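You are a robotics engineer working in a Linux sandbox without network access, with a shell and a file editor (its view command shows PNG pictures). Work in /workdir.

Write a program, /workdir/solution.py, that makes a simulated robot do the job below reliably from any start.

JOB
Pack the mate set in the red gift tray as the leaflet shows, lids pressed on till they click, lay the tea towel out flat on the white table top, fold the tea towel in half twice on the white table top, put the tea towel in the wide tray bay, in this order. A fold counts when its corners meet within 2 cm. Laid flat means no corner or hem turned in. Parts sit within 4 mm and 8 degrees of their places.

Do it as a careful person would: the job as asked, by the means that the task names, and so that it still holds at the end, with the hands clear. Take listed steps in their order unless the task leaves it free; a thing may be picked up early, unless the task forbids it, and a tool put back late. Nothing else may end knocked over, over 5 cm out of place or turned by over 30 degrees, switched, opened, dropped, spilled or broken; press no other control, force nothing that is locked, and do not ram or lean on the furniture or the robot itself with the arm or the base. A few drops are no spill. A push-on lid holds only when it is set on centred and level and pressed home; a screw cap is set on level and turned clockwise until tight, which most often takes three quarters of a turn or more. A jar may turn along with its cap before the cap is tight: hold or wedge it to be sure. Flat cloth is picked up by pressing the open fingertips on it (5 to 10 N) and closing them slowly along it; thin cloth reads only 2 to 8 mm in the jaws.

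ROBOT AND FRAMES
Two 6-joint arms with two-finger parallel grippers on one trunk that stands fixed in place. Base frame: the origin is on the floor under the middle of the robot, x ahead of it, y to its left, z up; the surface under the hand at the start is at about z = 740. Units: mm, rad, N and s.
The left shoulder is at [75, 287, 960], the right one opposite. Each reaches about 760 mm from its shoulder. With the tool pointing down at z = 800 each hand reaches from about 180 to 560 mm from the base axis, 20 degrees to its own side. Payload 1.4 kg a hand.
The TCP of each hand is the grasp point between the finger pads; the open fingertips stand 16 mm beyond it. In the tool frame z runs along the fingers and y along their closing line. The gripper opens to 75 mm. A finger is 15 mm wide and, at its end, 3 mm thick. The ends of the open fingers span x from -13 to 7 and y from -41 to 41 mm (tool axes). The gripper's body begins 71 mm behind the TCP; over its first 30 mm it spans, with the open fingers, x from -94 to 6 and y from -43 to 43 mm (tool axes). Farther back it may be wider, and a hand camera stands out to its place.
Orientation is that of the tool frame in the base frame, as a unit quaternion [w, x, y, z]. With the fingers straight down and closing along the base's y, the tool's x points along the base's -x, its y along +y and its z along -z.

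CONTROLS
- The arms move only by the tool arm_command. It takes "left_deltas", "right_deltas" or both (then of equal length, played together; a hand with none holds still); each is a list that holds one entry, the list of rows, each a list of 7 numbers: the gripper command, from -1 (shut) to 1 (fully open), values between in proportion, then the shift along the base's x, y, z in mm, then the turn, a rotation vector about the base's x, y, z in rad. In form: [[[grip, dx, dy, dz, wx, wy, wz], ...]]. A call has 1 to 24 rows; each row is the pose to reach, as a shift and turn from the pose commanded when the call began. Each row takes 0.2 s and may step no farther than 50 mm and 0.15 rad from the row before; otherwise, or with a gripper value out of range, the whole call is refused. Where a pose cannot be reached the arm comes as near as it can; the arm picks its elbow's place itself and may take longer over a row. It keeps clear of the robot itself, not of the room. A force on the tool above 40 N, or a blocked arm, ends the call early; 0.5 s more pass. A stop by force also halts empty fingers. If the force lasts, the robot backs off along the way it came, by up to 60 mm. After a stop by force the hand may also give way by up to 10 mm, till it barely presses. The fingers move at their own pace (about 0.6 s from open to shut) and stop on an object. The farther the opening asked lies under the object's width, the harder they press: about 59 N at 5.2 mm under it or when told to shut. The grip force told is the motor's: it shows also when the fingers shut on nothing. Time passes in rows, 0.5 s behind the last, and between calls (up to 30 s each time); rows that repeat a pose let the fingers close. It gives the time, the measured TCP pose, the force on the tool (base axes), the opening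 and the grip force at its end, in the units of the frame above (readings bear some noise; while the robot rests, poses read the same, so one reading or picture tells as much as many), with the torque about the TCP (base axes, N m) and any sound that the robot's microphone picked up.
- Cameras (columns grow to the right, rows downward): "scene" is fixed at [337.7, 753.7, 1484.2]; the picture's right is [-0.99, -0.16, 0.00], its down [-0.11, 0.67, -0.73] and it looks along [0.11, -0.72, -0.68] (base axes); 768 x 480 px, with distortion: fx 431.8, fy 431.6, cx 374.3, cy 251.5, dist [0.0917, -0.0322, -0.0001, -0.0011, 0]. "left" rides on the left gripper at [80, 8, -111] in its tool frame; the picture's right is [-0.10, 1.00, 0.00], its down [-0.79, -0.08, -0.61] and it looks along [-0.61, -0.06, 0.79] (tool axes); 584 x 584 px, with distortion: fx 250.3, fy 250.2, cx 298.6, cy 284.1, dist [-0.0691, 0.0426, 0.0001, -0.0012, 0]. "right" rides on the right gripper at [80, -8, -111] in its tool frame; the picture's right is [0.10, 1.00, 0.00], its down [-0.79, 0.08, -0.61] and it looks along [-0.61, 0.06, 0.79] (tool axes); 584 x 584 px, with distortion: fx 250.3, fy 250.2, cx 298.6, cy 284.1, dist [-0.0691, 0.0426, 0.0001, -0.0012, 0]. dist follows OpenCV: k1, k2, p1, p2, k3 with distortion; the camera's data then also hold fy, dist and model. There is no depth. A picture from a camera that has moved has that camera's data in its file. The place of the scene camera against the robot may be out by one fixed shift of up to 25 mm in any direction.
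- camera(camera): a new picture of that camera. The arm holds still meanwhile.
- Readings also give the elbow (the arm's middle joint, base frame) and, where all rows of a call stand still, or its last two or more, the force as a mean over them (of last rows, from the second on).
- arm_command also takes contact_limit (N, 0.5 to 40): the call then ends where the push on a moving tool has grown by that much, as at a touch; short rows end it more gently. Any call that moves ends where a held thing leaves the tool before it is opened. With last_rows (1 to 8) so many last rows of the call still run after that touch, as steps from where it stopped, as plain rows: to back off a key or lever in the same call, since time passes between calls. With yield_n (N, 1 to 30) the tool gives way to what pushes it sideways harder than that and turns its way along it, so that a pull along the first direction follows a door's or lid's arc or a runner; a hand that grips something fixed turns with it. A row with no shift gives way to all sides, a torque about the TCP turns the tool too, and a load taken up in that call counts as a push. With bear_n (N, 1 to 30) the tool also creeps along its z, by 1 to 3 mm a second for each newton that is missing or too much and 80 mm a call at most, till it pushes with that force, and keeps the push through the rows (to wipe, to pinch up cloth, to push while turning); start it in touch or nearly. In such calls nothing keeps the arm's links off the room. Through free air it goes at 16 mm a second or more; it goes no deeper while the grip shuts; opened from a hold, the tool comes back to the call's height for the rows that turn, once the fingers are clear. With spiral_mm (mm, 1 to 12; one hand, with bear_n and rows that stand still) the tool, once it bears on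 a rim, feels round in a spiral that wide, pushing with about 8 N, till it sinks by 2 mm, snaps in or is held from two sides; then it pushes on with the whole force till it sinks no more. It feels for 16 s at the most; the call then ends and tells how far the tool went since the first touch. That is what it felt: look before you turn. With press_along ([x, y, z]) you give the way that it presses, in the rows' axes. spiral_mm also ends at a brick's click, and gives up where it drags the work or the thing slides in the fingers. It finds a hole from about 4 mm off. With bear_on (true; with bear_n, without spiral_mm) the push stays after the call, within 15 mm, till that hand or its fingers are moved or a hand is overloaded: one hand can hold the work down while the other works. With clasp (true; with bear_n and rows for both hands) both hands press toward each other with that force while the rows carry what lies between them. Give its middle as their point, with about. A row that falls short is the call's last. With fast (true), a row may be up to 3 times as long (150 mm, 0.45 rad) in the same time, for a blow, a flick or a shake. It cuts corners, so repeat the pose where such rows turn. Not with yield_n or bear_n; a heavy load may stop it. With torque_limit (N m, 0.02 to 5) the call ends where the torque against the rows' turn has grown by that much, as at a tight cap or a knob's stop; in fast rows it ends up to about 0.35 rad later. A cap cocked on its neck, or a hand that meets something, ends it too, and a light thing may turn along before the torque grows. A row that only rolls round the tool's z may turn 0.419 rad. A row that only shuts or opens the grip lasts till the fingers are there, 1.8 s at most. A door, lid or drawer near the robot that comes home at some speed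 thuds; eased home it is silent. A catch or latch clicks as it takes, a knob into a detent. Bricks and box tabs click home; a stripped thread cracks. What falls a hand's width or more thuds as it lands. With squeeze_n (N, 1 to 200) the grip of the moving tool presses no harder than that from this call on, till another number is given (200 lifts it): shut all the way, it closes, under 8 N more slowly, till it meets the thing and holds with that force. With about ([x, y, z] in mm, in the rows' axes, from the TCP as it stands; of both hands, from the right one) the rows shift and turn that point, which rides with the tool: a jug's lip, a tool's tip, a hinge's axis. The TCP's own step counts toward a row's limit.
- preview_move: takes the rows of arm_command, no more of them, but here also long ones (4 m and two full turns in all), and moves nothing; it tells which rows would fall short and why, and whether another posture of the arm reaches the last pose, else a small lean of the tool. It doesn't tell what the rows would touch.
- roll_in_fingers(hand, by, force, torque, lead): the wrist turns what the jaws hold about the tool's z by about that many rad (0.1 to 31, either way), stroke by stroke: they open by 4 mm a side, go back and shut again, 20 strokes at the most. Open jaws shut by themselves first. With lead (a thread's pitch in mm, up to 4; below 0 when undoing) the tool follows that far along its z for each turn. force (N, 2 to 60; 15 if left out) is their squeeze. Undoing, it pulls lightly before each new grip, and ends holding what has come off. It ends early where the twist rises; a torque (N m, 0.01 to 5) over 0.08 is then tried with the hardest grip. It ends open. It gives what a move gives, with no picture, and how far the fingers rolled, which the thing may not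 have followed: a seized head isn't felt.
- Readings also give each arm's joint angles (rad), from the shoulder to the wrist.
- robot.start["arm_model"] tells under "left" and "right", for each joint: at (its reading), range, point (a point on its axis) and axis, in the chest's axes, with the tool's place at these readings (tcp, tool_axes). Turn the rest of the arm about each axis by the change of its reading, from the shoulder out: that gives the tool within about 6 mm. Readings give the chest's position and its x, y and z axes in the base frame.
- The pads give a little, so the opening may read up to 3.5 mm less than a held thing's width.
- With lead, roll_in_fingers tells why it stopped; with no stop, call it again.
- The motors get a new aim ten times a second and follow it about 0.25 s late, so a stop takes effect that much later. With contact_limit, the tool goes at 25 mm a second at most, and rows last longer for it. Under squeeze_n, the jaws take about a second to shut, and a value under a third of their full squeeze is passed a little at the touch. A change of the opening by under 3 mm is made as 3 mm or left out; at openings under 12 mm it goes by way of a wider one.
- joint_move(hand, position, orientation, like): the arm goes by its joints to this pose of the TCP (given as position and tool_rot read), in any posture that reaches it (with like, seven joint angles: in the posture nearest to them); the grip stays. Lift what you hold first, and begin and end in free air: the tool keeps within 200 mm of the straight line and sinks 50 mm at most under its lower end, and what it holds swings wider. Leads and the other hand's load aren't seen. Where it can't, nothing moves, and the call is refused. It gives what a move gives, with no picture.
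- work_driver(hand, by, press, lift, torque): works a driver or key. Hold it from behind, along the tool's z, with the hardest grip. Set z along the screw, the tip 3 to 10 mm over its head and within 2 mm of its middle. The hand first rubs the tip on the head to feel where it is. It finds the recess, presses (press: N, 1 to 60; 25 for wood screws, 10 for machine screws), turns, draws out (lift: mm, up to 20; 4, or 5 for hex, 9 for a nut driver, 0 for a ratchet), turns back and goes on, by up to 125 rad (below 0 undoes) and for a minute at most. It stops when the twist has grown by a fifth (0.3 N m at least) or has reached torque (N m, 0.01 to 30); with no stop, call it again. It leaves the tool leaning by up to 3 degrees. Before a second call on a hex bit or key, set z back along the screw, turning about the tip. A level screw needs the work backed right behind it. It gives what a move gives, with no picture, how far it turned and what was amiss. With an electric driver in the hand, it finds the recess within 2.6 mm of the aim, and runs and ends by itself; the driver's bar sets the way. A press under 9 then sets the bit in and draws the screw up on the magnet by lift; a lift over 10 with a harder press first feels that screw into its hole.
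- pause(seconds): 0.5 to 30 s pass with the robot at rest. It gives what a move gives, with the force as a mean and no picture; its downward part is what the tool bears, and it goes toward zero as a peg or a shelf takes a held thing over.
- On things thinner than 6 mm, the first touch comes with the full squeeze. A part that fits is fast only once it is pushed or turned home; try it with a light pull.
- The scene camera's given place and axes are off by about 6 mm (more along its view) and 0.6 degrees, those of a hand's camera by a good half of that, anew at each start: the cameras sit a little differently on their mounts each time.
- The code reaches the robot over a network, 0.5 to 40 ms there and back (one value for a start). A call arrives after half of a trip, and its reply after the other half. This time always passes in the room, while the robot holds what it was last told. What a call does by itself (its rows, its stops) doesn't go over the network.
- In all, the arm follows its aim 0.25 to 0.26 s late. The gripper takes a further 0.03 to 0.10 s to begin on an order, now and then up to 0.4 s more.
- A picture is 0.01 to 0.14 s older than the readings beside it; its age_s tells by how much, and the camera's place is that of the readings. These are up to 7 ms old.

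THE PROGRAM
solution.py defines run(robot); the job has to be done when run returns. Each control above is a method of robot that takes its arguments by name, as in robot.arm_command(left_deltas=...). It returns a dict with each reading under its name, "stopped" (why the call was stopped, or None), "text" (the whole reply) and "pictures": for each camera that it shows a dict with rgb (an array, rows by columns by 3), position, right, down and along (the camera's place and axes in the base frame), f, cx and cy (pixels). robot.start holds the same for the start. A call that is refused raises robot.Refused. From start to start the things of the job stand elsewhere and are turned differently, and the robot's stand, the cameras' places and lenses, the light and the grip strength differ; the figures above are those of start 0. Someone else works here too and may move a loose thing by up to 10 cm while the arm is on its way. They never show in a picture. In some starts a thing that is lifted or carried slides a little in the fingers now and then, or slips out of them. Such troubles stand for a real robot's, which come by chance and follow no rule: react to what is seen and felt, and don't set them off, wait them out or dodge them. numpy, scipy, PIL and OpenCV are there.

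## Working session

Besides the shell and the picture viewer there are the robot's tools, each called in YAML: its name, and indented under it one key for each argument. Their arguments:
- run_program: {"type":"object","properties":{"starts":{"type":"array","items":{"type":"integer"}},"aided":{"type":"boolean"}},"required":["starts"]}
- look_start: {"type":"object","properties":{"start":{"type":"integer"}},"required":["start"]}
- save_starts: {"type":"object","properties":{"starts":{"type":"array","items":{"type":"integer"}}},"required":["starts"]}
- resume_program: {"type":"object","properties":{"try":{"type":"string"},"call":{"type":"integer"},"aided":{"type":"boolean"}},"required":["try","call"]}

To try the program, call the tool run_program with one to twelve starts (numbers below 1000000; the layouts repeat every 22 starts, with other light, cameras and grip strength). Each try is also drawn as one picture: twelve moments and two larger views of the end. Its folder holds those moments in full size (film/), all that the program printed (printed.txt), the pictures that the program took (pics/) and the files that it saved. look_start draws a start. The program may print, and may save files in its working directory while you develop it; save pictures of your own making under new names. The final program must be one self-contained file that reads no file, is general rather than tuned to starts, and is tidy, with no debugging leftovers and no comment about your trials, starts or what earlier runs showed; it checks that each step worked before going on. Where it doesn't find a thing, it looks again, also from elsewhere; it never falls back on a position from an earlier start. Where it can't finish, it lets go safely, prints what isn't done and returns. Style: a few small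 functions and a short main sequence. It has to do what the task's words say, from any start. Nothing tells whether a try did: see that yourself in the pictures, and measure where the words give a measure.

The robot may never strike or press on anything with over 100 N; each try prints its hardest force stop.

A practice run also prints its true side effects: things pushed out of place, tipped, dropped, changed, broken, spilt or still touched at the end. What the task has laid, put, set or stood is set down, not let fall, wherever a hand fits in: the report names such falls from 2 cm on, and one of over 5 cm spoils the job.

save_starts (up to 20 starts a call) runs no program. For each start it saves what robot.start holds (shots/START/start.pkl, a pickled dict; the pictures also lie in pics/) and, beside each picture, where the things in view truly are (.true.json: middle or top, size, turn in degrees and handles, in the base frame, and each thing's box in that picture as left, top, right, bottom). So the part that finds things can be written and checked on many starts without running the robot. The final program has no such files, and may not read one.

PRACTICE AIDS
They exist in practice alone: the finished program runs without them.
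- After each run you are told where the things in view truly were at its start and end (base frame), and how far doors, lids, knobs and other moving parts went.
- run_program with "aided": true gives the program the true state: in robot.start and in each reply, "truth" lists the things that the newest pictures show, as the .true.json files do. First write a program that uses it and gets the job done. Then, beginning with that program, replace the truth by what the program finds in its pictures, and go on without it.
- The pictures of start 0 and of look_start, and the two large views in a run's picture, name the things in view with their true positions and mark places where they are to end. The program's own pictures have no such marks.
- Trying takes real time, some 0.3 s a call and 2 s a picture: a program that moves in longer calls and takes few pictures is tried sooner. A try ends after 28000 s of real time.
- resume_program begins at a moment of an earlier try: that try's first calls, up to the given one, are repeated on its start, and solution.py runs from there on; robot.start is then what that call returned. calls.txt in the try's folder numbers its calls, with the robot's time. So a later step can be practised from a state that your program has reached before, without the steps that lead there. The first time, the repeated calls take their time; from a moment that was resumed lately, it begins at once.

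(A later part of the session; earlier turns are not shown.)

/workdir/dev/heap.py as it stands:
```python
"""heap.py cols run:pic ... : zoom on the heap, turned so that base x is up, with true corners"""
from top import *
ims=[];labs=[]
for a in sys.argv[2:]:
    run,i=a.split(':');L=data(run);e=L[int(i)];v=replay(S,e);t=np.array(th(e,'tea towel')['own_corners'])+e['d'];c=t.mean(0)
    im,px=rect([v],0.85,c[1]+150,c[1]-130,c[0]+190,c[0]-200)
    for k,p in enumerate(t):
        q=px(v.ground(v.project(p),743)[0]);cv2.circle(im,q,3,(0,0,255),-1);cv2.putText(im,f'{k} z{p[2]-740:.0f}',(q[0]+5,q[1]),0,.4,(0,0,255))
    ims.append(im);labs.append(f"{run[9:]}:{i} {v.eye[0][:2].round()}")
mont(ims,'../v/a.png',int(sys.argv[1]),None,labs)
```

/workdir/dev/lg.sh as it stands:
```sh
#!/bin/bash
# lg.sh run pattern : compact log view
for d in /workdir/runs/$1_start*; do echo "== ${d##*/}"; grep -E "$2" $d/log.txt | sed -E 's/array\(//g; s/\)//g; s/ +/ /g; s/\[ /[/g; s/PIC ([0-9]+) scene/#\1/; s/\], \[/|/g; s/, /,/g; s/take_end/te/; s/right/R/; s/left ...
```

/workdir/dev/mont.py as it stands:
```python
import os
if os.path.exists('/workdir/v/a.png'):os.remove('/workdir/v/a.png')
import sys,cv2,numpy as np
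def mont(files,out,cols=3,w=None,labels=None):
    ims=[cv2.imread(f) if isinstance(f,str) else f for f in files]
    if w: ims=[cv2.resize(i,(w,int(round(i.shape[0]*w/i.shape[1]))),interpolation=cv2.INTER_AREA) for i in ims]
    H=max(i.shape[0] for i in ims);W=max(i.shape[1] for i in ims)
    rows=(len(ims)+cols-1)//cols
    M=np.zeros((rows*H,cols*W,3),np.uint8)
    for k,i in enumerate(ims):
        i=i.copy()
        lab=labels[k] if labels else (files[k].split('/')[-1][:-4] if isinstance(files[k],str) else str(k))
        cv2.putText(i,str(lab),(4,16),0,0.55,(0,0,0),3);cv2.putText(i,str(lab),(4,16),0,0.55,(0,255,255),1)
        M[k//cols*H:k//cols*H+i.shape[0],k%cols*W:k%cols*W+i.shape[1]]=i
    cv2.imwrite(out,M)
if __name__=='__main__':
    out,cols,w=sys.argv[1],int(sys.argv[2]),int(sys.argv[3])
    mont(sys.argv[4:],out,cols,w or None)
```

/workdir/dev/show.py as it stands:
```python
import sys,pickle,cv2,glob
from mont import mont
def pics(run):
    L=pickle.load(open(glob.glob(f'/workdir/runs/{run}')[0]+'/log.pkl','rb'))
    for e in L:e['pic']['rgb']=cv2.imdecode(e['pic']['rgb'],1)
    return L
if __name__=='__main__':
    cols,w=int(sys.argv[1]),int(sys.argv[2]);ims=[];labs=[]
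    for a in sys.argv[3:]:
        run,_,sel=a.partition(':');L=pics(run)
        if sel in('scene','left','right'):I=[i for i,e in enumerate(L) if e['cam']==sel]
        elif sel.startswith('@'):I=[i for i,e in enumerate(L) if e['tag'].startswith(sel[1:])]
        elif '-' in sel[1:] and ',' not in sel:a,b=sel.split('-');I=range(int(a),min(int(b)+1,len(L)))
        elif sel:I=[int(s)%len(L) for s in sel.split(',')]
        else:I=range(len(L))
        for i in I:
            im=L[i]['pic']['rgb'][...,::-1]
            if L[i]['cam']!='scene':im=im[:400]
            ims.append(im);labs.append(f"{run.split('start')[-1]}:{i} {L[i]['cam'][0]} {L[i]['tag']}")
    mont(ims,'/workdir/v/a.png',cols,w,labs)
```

View /workdir/start0/pics/000_scene.png

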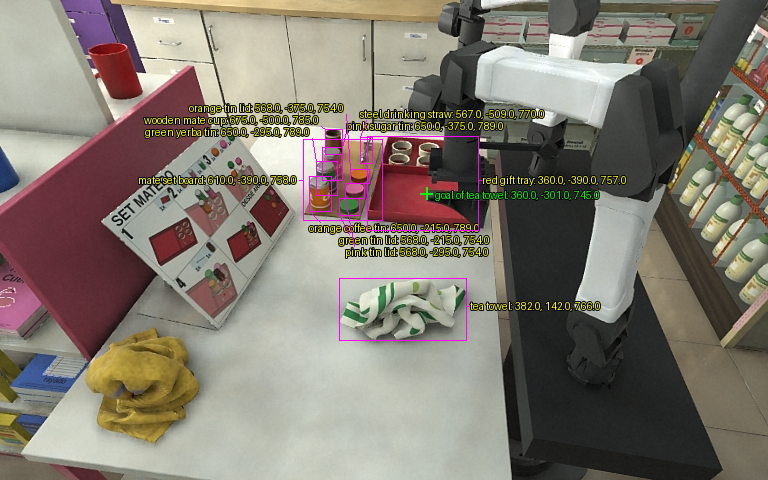

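```bash
cd /workdir; ls runs | tr '\n' ' ' | tail -c 700; echo; ls runs/018_start2; cd dev; ./lg.sh 018 "RESULT|MID|variant|held" | grep -A3 -E "start(2|8|4)$" | cut -c1-1500; grep -n "" ../runs/018_start2/calls.txt | sed -n '1,3p'; grep -E "PIC" ../runs/018_start2/log.txt | cut -c1-140 | tail -32
```

```text
003_start0 004_start0 005_start17 005_start3 005_start6 006_start0 006_start10 006_start7 007_start0 007_start12 007_start3 007_start7 008_start0 008_start12 008_start3 008_start7 009_start0 009_start3 010_start0 010_start3 011_start0 011_start12 011_start3 011_start7 012_start0 012_start3 012_start6 012_start7 013_start0 013_start1 013_start2 013_start3 013_start4 013_start5 014_start0 014_start1 014_start2 014_start3 014_start5 014_start6 015_start6 016_start6 017_start0 017_start1 017_start10 017_start2 017_start3 017_start5 017_start7 017_start8 018_start0 018_start1 018_start10 018_start11 018_start12 018_start2 018_start3 018_start4 018_start5 018_start6 018_start7 018_start8 
calls.txt
film
film.png
log.pkl
log.txt
pics
printed.txt
solution.py
== 018_start2
variant {'shut': 0,'squeeze': 10,'lays': 4};held [(4.2,6.6];held [(2.8,12.4];held [(2.8,8.8];held [(2.4,12.7];held [(2.2,11.6];held [(2.4,9.1];held [(1.8,32.3];held [(1.8,22.2];MID [[393.5,-57.1,742. |408.1,370.2,742. ]]; t341.0 r678 r n11 [393.5 -57.1 756.8] e [-0.6 1.4 1.3] [0.4 -0.1 0.3] F [-0.7 -0.4 2.3] op 26.0 {'squeeze_n': 10} stopped in row 3 (L hand: the held thing left the tool; the commanded pose is now the measured one; t341.0 r678 l n11 [408.1 370.2 753.4] e [-5.6 1. 0.8] [0.5 1.5 -0.2] F [0.5 -0.4 0.9] op 23.2 {'squeeze_n': 10} stopped in row 3 (L hand: the held thing left the tool; the commanded pose is now the measured one; >> ['stopped in row 3 (L hand: the held thing left the tool; the commanded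 pose is now the measured one'];held [(2.4,12.8,(2.0,7.6];RESULT fold1 [0. 8. 0.] [14. 8. 2.] [-11. 475. -4.] [3. 475. -2.] 764.0;held [(2.2,11.8];MID2 140 0 8 [313.6 161.9] 2.2;held [(2.2,29.7];MID2 85 0 8 [368.6 161.7] 2.2;RESULT hang [[32. 36.5 16.2];RESULT laid [[28.5 14.8 -1.2];RESULT fold2 [55. -86. -5.] [-8. 121. 2.] [33. 13. -2.] [-30. 220. 5.] 797.0;MID3 S 0.0 0.1;RESULT pinched [[28.2 16. -1.8];RESULT bay [55. -85. -5.] [-8. 121. 2.] [33. 14. -2.] [-30. 220. 5.] 797.0 [94.7 412. -2.2];
== 018_start3
variant {'shut': 4,'squeeze': 10,'lays': 4};held [(4.3,16.1]; t57.7 r97 r n14 [382.5 -32.4 817. ] e [-12.5 87. -35. ] [-5. 1.1 23.5] F [0.8 0.5 0. ] op 5.3 stopped in row 6 (R hand: the held thing L the tool; the commanded pose is now the measured one; >> ['stopped in row 6 (R hand: the held thing L the tool; the commanded pose is now the measured one'];held [(4.1,0.1];held [(35.3,0.0];held [(36.0,0.0]; t143.1 r296 r n12 [367.3 42.1 759.5] e [2.7 0.3 1.3] [0.1 -0.4 0.2] F [-0.6 1. 0.7] op 4.3 {'squeeze_n': 10} stopped in row 8 (R hand: the held thing L the tool; the commanded pose is now the measured one; >> ['stopped in row 8 (R hand: the held thing L the tool; the commanded pose is now the measured one'];held [(4.1,1.4];held [(4.3,2.4];held [(3.6,0.5];held [(3.1,1.1]; t210.4 r480 l n14 [226.5 79.7 754.3] e [2.1 2.4 1.4] [1.2 -0.8 -0.8] F [0.2 0.6 -0.6] op 46.3 {'squeeze_n': 10} stopped in row 2 (L hand: the held thing left the tool; the commanded pose is now the measured one; >> ['stopped in row 2 (L hand: the held thing left the tool; the commanded pose is now the measured one'];held [(4.1,1.2]; t267.6 r600 r n12 [381.4 -83.2 755.7] e [0.7 -0.5 1.3] [-0.1 -0.6 -0.2] F [-0.7 -0.1 1.2] op 4.3 {'squeeze_n': 10} stopped in row 7 (R hand: the held thing L the tool; the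 commanded pose is now the measured one; >> ['stopped in row 7 (R hand: the held thing L the tool; the commanded pose is now the measured one'];held [(4.1,0.6]; t287.9 r644 r n5 [385. -77.1 767.8] e [-3.6 -1. -9. 
== 018_start4
variant {'shut': 0,'squeeze': 10,'lays': 4};held [(3.4,12.4];held [(2.4,23.5];held [(2.6,8.9];held [(2.2,23.3];held [(2.4,26.3]; t208.1 r422 l n12 [277.5 399.3 760. ] e [-1.2 2.9 1.1] [0.8 0.3 -0.4] F [0.4 -0.6 1.4] op 18.5 {'squeeze_n': 10} stopped in row 5 (L hand: the held thing left the tool; the commanded pose is now the measured one; >> ['stopped in row 5 (L hand: the held thing left the tool; the commanded pose is now the measured one'];held [(2.9,11.4];held [(2.4,11.4];held [(2.4,26.3];MID [[399.,-25.,742.|433.7,415.1,742. ]];held [(2.4,16.8,(2.4,11.5];RESULT fold1 [-73. 34. -15.] [6. 34. 4.] [-53. 471. -4.] [26. 471. 15.] 765.0;held [(11.8,0.2];MID2 120 0 14 [326.4 219.8] 11.8;RESULT hang [[-43.2 252.5 -4.8];RESULT laid [[-43.2 252.5 -4.8];RESULT fold2 [-73. 34. -15.] [6. 34. 4.] [-53. 471. -4.] [26. 471. 15.] 765.0;held [(12.2,10.1];MID3 B 12.2 10.1;RESULT pinched [[-31.2 248.5 -4.8];RESULT bay [-28. -43. -10.] [-83. 26. 0.] [195. 193. -4.] [140. 262. 6.] 808.0 [105.5 127.8 1.5];
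== 018_start5
variant {'shut': 4,'squeeze': 10,'lays': 4}; t51.6 r81 r n12 [352.3 139. 767.3] e [7.7 0.6 1.8] [-0.3 -1.6 0.1] F [0.2 0.8 1.6] op 14.0 {'squeeze_n': 10} stopped in row 6 (R hand: the held thing L the tool; the commanded pose is now the measured one; >> ['stopped in row 6 (R hand: the held thing L the tool; the commanded pose is now the measured one'];held [(13.2,9.6];held [(4.0,0.0];held [(10.0,8.4];held [(3.8,0.2]; t162.1 r346 r n12 [487.8 -50.2 758. ] e [0.4 2.9 1.6] [0.4 -0. 0.5] F [-0.1 -0.2 1.5] op 3.4 {'squeeze_n': 10} stopped in row 8 (R hand: the held thing L the tool; the commanded pose is now the measured one; >> ['stopped in row 8 (R hand: the held thing L the tool; the commanded pose is now the measured one'];held [(3.2,1.1]; t183.3 r382 r n14 [486.3 -40.5 758.4] e [0.3 5.9 1.5] [1. -0.2 -0.2] F [0.3 -1.4 1.1] op 4.2 {'squeeze_n': 10} stopped in row 10 (R hand: the held thing L the tool; the commanded pose is now the measured one; >> ['stopped in row 10 (R hand: the held thing L the tool; the commanded pose is now the measured one'];held [(4.4,0.4];held [(6.8,8.7]; t243.1 r502 l n12 [545.1 212.9 756.7] e [-11.9 -5.5 1.9] [-1.8 3. 0.7] F [1. -0.1 1.1] op 3.6 {'squeeze_n': 10} stopped in row 7 (L hand: the held thing left the tool; the commanded pose is now the measured one; >> ['stopped in row 7 (L hand: the held thing left the tool; the commanded pose is now the measured one'];held [(3.6,0.6]; t261.1 r551 l n14 [548.8 218.6 757.3] e [-8.5 -3.7 1.4] [-1.1 2.3 0.3]
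--
== 018_start8
variant {'shut': 0,'squeeze': 10,'lays': 4};held [(4.2,16.6];held [(2.6,48.9];held [(13.8,14.9];held [(2.2,14.1];held [(2.6,14.2];held [(1.9,22.1];held [(2.6,8.4]; t280.9 r608 l n10 [569.3 273.8 755.5] e [-2. 3.9 1.8] [0.7 0.4 0. ] F [0.4 0.1 1. ] op 24.3 {'squeeze_n': 10} stopped in row 2 (L hand: the held thing left the tool; the commanded pose is now the measured one; >> ['stopped in row 2 (L hand: the held thing left the tool; the commanded pose is now the measured one'];held [(1.9,36.7];MID [[418.7,-110. ,742. |428. ,296.3,742. ]];held [(2.6,14.5,(2.2,11.7];RESULT fold1 [-26. 42. -9.] [-5. 28. 19.] [-29. 462. -17.] [-8. 448. 11.] 765.0;held [(2.2,20.4];MID2 140 35 8 [295. 103.1] 2.2;held [(3.2,12.6];MID2 85 35 8 [349.8 107.2] 3.2;RESULT hang [[17.5 16.5 5.8];RESULT laid [[1. 10.5 15.8];RESULT fold2 [4. 13. 5.] [-2. -34. 0.] [2. 31. 29.] [-4. -16. 24.] 779.0;MID3 S 5.1 8.0;RESULT pinched [[0.5 5.2 13.8];RESULT bay [0. 18. -7.] [50. 26. 0.] [-65. -24. 12.] [-15. -16. 19.] 794.0 [-104.3 15. 8.8];
1:1 1.4 s arm_command
2:2 1.4 s camera
3:3 5.3 s arm_command
PIC 32 left T overview [[564, 396, 741], [581, -70, 746], [228, -74, 742], [230, 385, 742]] 0.97 753.0
PIC 33 right T end [[564, 396, 741], [581, -70, 746], [228, -74, 742], [230, 385, 742]] 0.97 753.0
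PIC 34 left T end [[574, 386, 741], [585, -48, 748], [235, -86, 741], [230, 384, 743]] 0.98 766.0
PIC 35 scene lay [[567, 382, 752], [573, -48, 741], [226, -65, 743], [246, 405, 743]] 0.96 761.0
PIC 36 left T overview [[586, 388, 743], [577, -84, 741], [221, -67, 743], [245, 400, 743]] 0.99 755.0
PIC 37 left T overview [[586, 388, 743], [577, -84, 741], [221, -67, 743], [245, 400, 743]] 0.99 755.0
PIC 38 left T overview [[586, 388, 743], [577, -84, 741], [221, -67, 743], [245, 400, 743]] 0.99 755.0
PIC 39 left T overview [[586, 388, 743], [577, -84, 741], [221, -67, 743], [245, 400, 743]] 0.99 755.0
PIC 40 scene flat [[586, 388, 743], [577, -84, 741], [221, -67, 743], [245, 400, 743]] 0.99 755.0
PIC 41 right T fold aim [[586, 388, 743], [577, -84, 741], [221, -67, 743], [245, 400, 743]] 0.99 755.0
PIC 42 left T fold aim [[586, 388, 743], [577, -84, 741], [221, -67, 743], [245, 400, 743]] 0.99 755.0
PIC 43 left T pinched [[563, 395, 741], [561, -80, 741], [248, -68, 743], [273, 402, 742]] 0.88 771.0
PIC 44 right T pinched [[563, 395, 741], [561, -80, 741], [248, -68, 743], [273, 402, 742]] 0.88 771.0
PIC 45 scene fold1 hang [[484, 408, 783], [523, -63, 777], [514, -66, 779], [482, 397, 778]] 0.13 951.0
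PIC 46 left T fold1 overview [[451, 402, 741], [462, -73, 745], [448, -81, 743], [451, 394, 741]] 0.49 764.0
PIC 47 left T fold1 overview [[451, 402, 741], [462, -73, 745], [448, -81, 743], [451, 394, 741]] 0.49 764.0
PIC 48 left T fold1 overview [[451, 402, 741], [462, -73, 745], [448, -81, 743], [451, 394, 741]] 0.49 764.0
PIC 49 left T fold1 overview [[451, 402, 741], [462, -73, 745], [448, -81, 743], [451, 394, 741]] 0.49 764.0
PIC 50 right T fold aim [[451, 402, 741], [462, -73, 745], [448, -81, 743], [451, 394, 741]] 0.49 764.0
PIC 51 right T pinched [[442, 391, 745], [450, -64, 747], [436, -72, 744], [442, 390, 741]] 0.47 766.0
PIC 52 right T ridge [[446, 395, 745], [450, -63, 747], [436, -72, 744], [445, 395, 741]] 0.48 764.0
PIC 53 right T pinched [[472, 358, 741], [456, -41, 745], [436, -68, 746], [447, 386, 742]] 0.45 789.0
PIC 54 scene fold2 hang [[449, 231, 775], [416, 190, 767], [403, 71, 750], [400, 286, 743]] 0.13 1003.0
PIC 55 right T fold2 laid [[434, 175, 741], [401, 162, 743], [409, 42, 741], [378, 262, 744]] 0.19 798.0
PIC 56 left T fold2 overview [[434, 176, 741], [401, 163, 743], [409, 42, 741], [379, 262, 746]] 0.2 797.0
PIC 57 left T fold2 overview [[434, 176, 741], [401, 163, 743], [409, 42, 741], [379, 262, 746]] 0.2 797.0
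PIC 58 left T fold2 overview [[434, 176, 741], [401, 163, 743], [409, 42, 741], [379, 262, 746]] 0.2 797.0
PIC 59 left T fold2 overview [[434, 176, 741], [401, 163, 743], [409, 42, 741], [379, 262, 746]] 0.2 797.0
PIC 60 right T packet [[434, 176, 741], [401, 163, 743], [409, 42, 741], [379, 262, 746]] 0.2 797.0
PIC 61 right T pinched [[434, 177, 741], [401, 163, 743], [409, 42, 741], [379, 262, 746]] 0.2 797.0
PIC 62 scene bay hang [[434, 177, 741], [401, 163, 743], [409, 42, 741], [379, 262, 746]] 0.2 797.0
PIC 63 right T bay [[434, 177, 741], [401, 163, 743], [409, 42, 741], [379, 262, 746]] 0.2 797.0
```

```bash
cd /workdir/dev; python3 show.py 3 500 018_start2:50,51,52,53 018_start8:@"T pinched" >/dev/null; grep camera ../runs/018_start2/calls.txt | sed -n '50,52p'
```

```text
206 374.3 s camera
209 380.8 s camera
215 392.0 s camera
```

View /workdir/v/a.png

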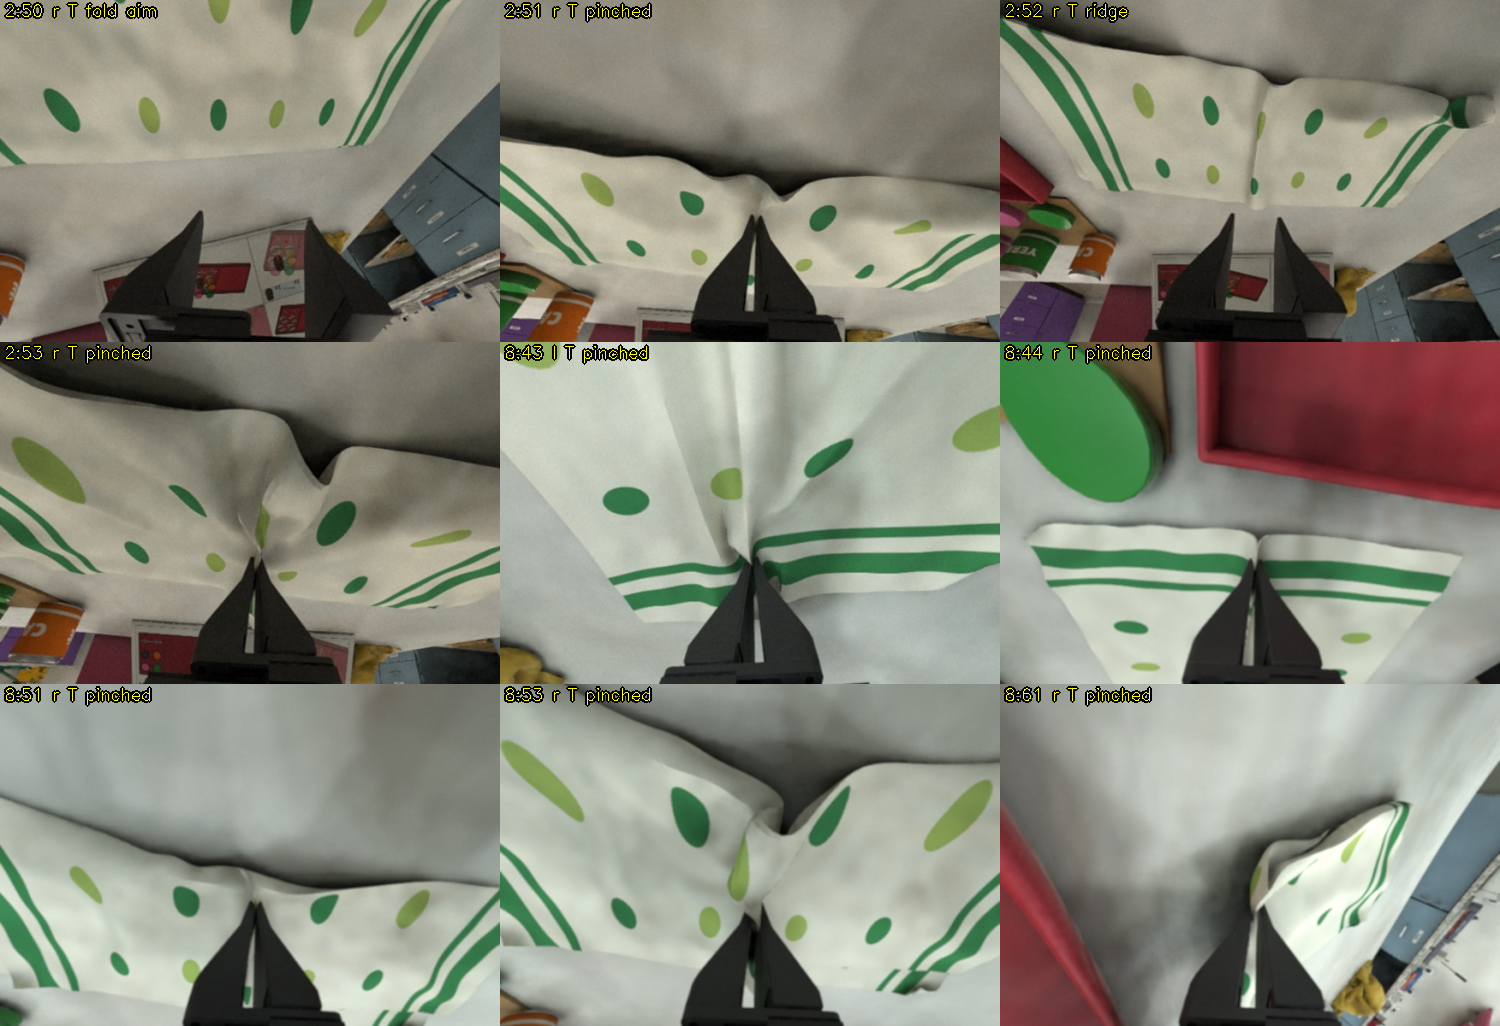

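```bash
cd /workdir/dev; grep -E "^PIC" ../runs/018_start2/log.txt | sed -n '9,15p' | cut -c1-120; python3 heap.py 4 018_start2:11 018_start2:12 018_start0:11 018_start0:12 018_start8:11 018_start8:12 018_start4:11 018_start4:12
```

```text
PIC 8 left T overview [[360, 144, 741], [520, 132, 741], [421, 77, 741], [236, 141, 741]] 0.18 819.0
PIC 9 left T overview [[360, 144, 741], [520, 132, 741], [421, 77, 741], [236, 141, 741]] 0.18 819.0
PIC 10 left T overview [[360, 144, 741], [520, 132, 741], [421, 77, 741], [236, 141, 741]] 0.18 819.0
PIC 11 left T overview [[360, 144, 741], [520, 132, 741], [421, 77, 741], [236, 141, 741]] 0.18 819.0
PIC 12 right T end [[360, 144, 741], [520, 132, 741], [421, 77, 741], [236, 141, 741]] 0.18 819.0
PIC 13 left T end [[373, 116, 741], [516, 57, 741], [376, -26, 797], [236, 142, 741]] 0.21 822.0
PIC 14 scene lay [[516, 218, 741], [430, -51, 741], [188, -40, 772], [250, 278, 741]] 0.53 784.0
```

View /workdir/v/a.png

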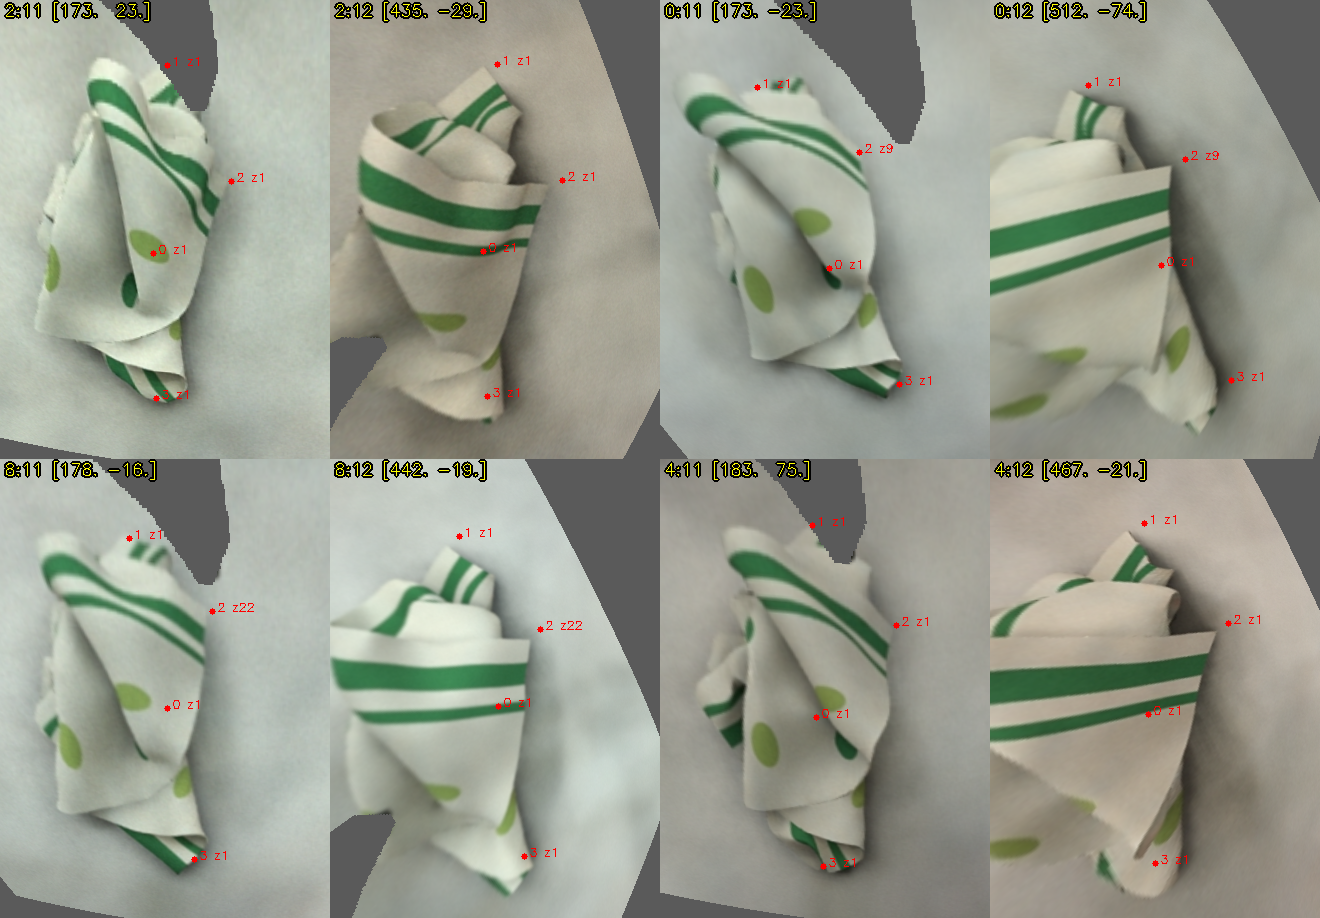

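```bash
cd /workdir/dev; python3 top.py 5 018_start0:0-45 018_start2:0-39 018_start4:0-39 018_start8:0-39 2>&1 | tail -3
```

```text
(no output)
```

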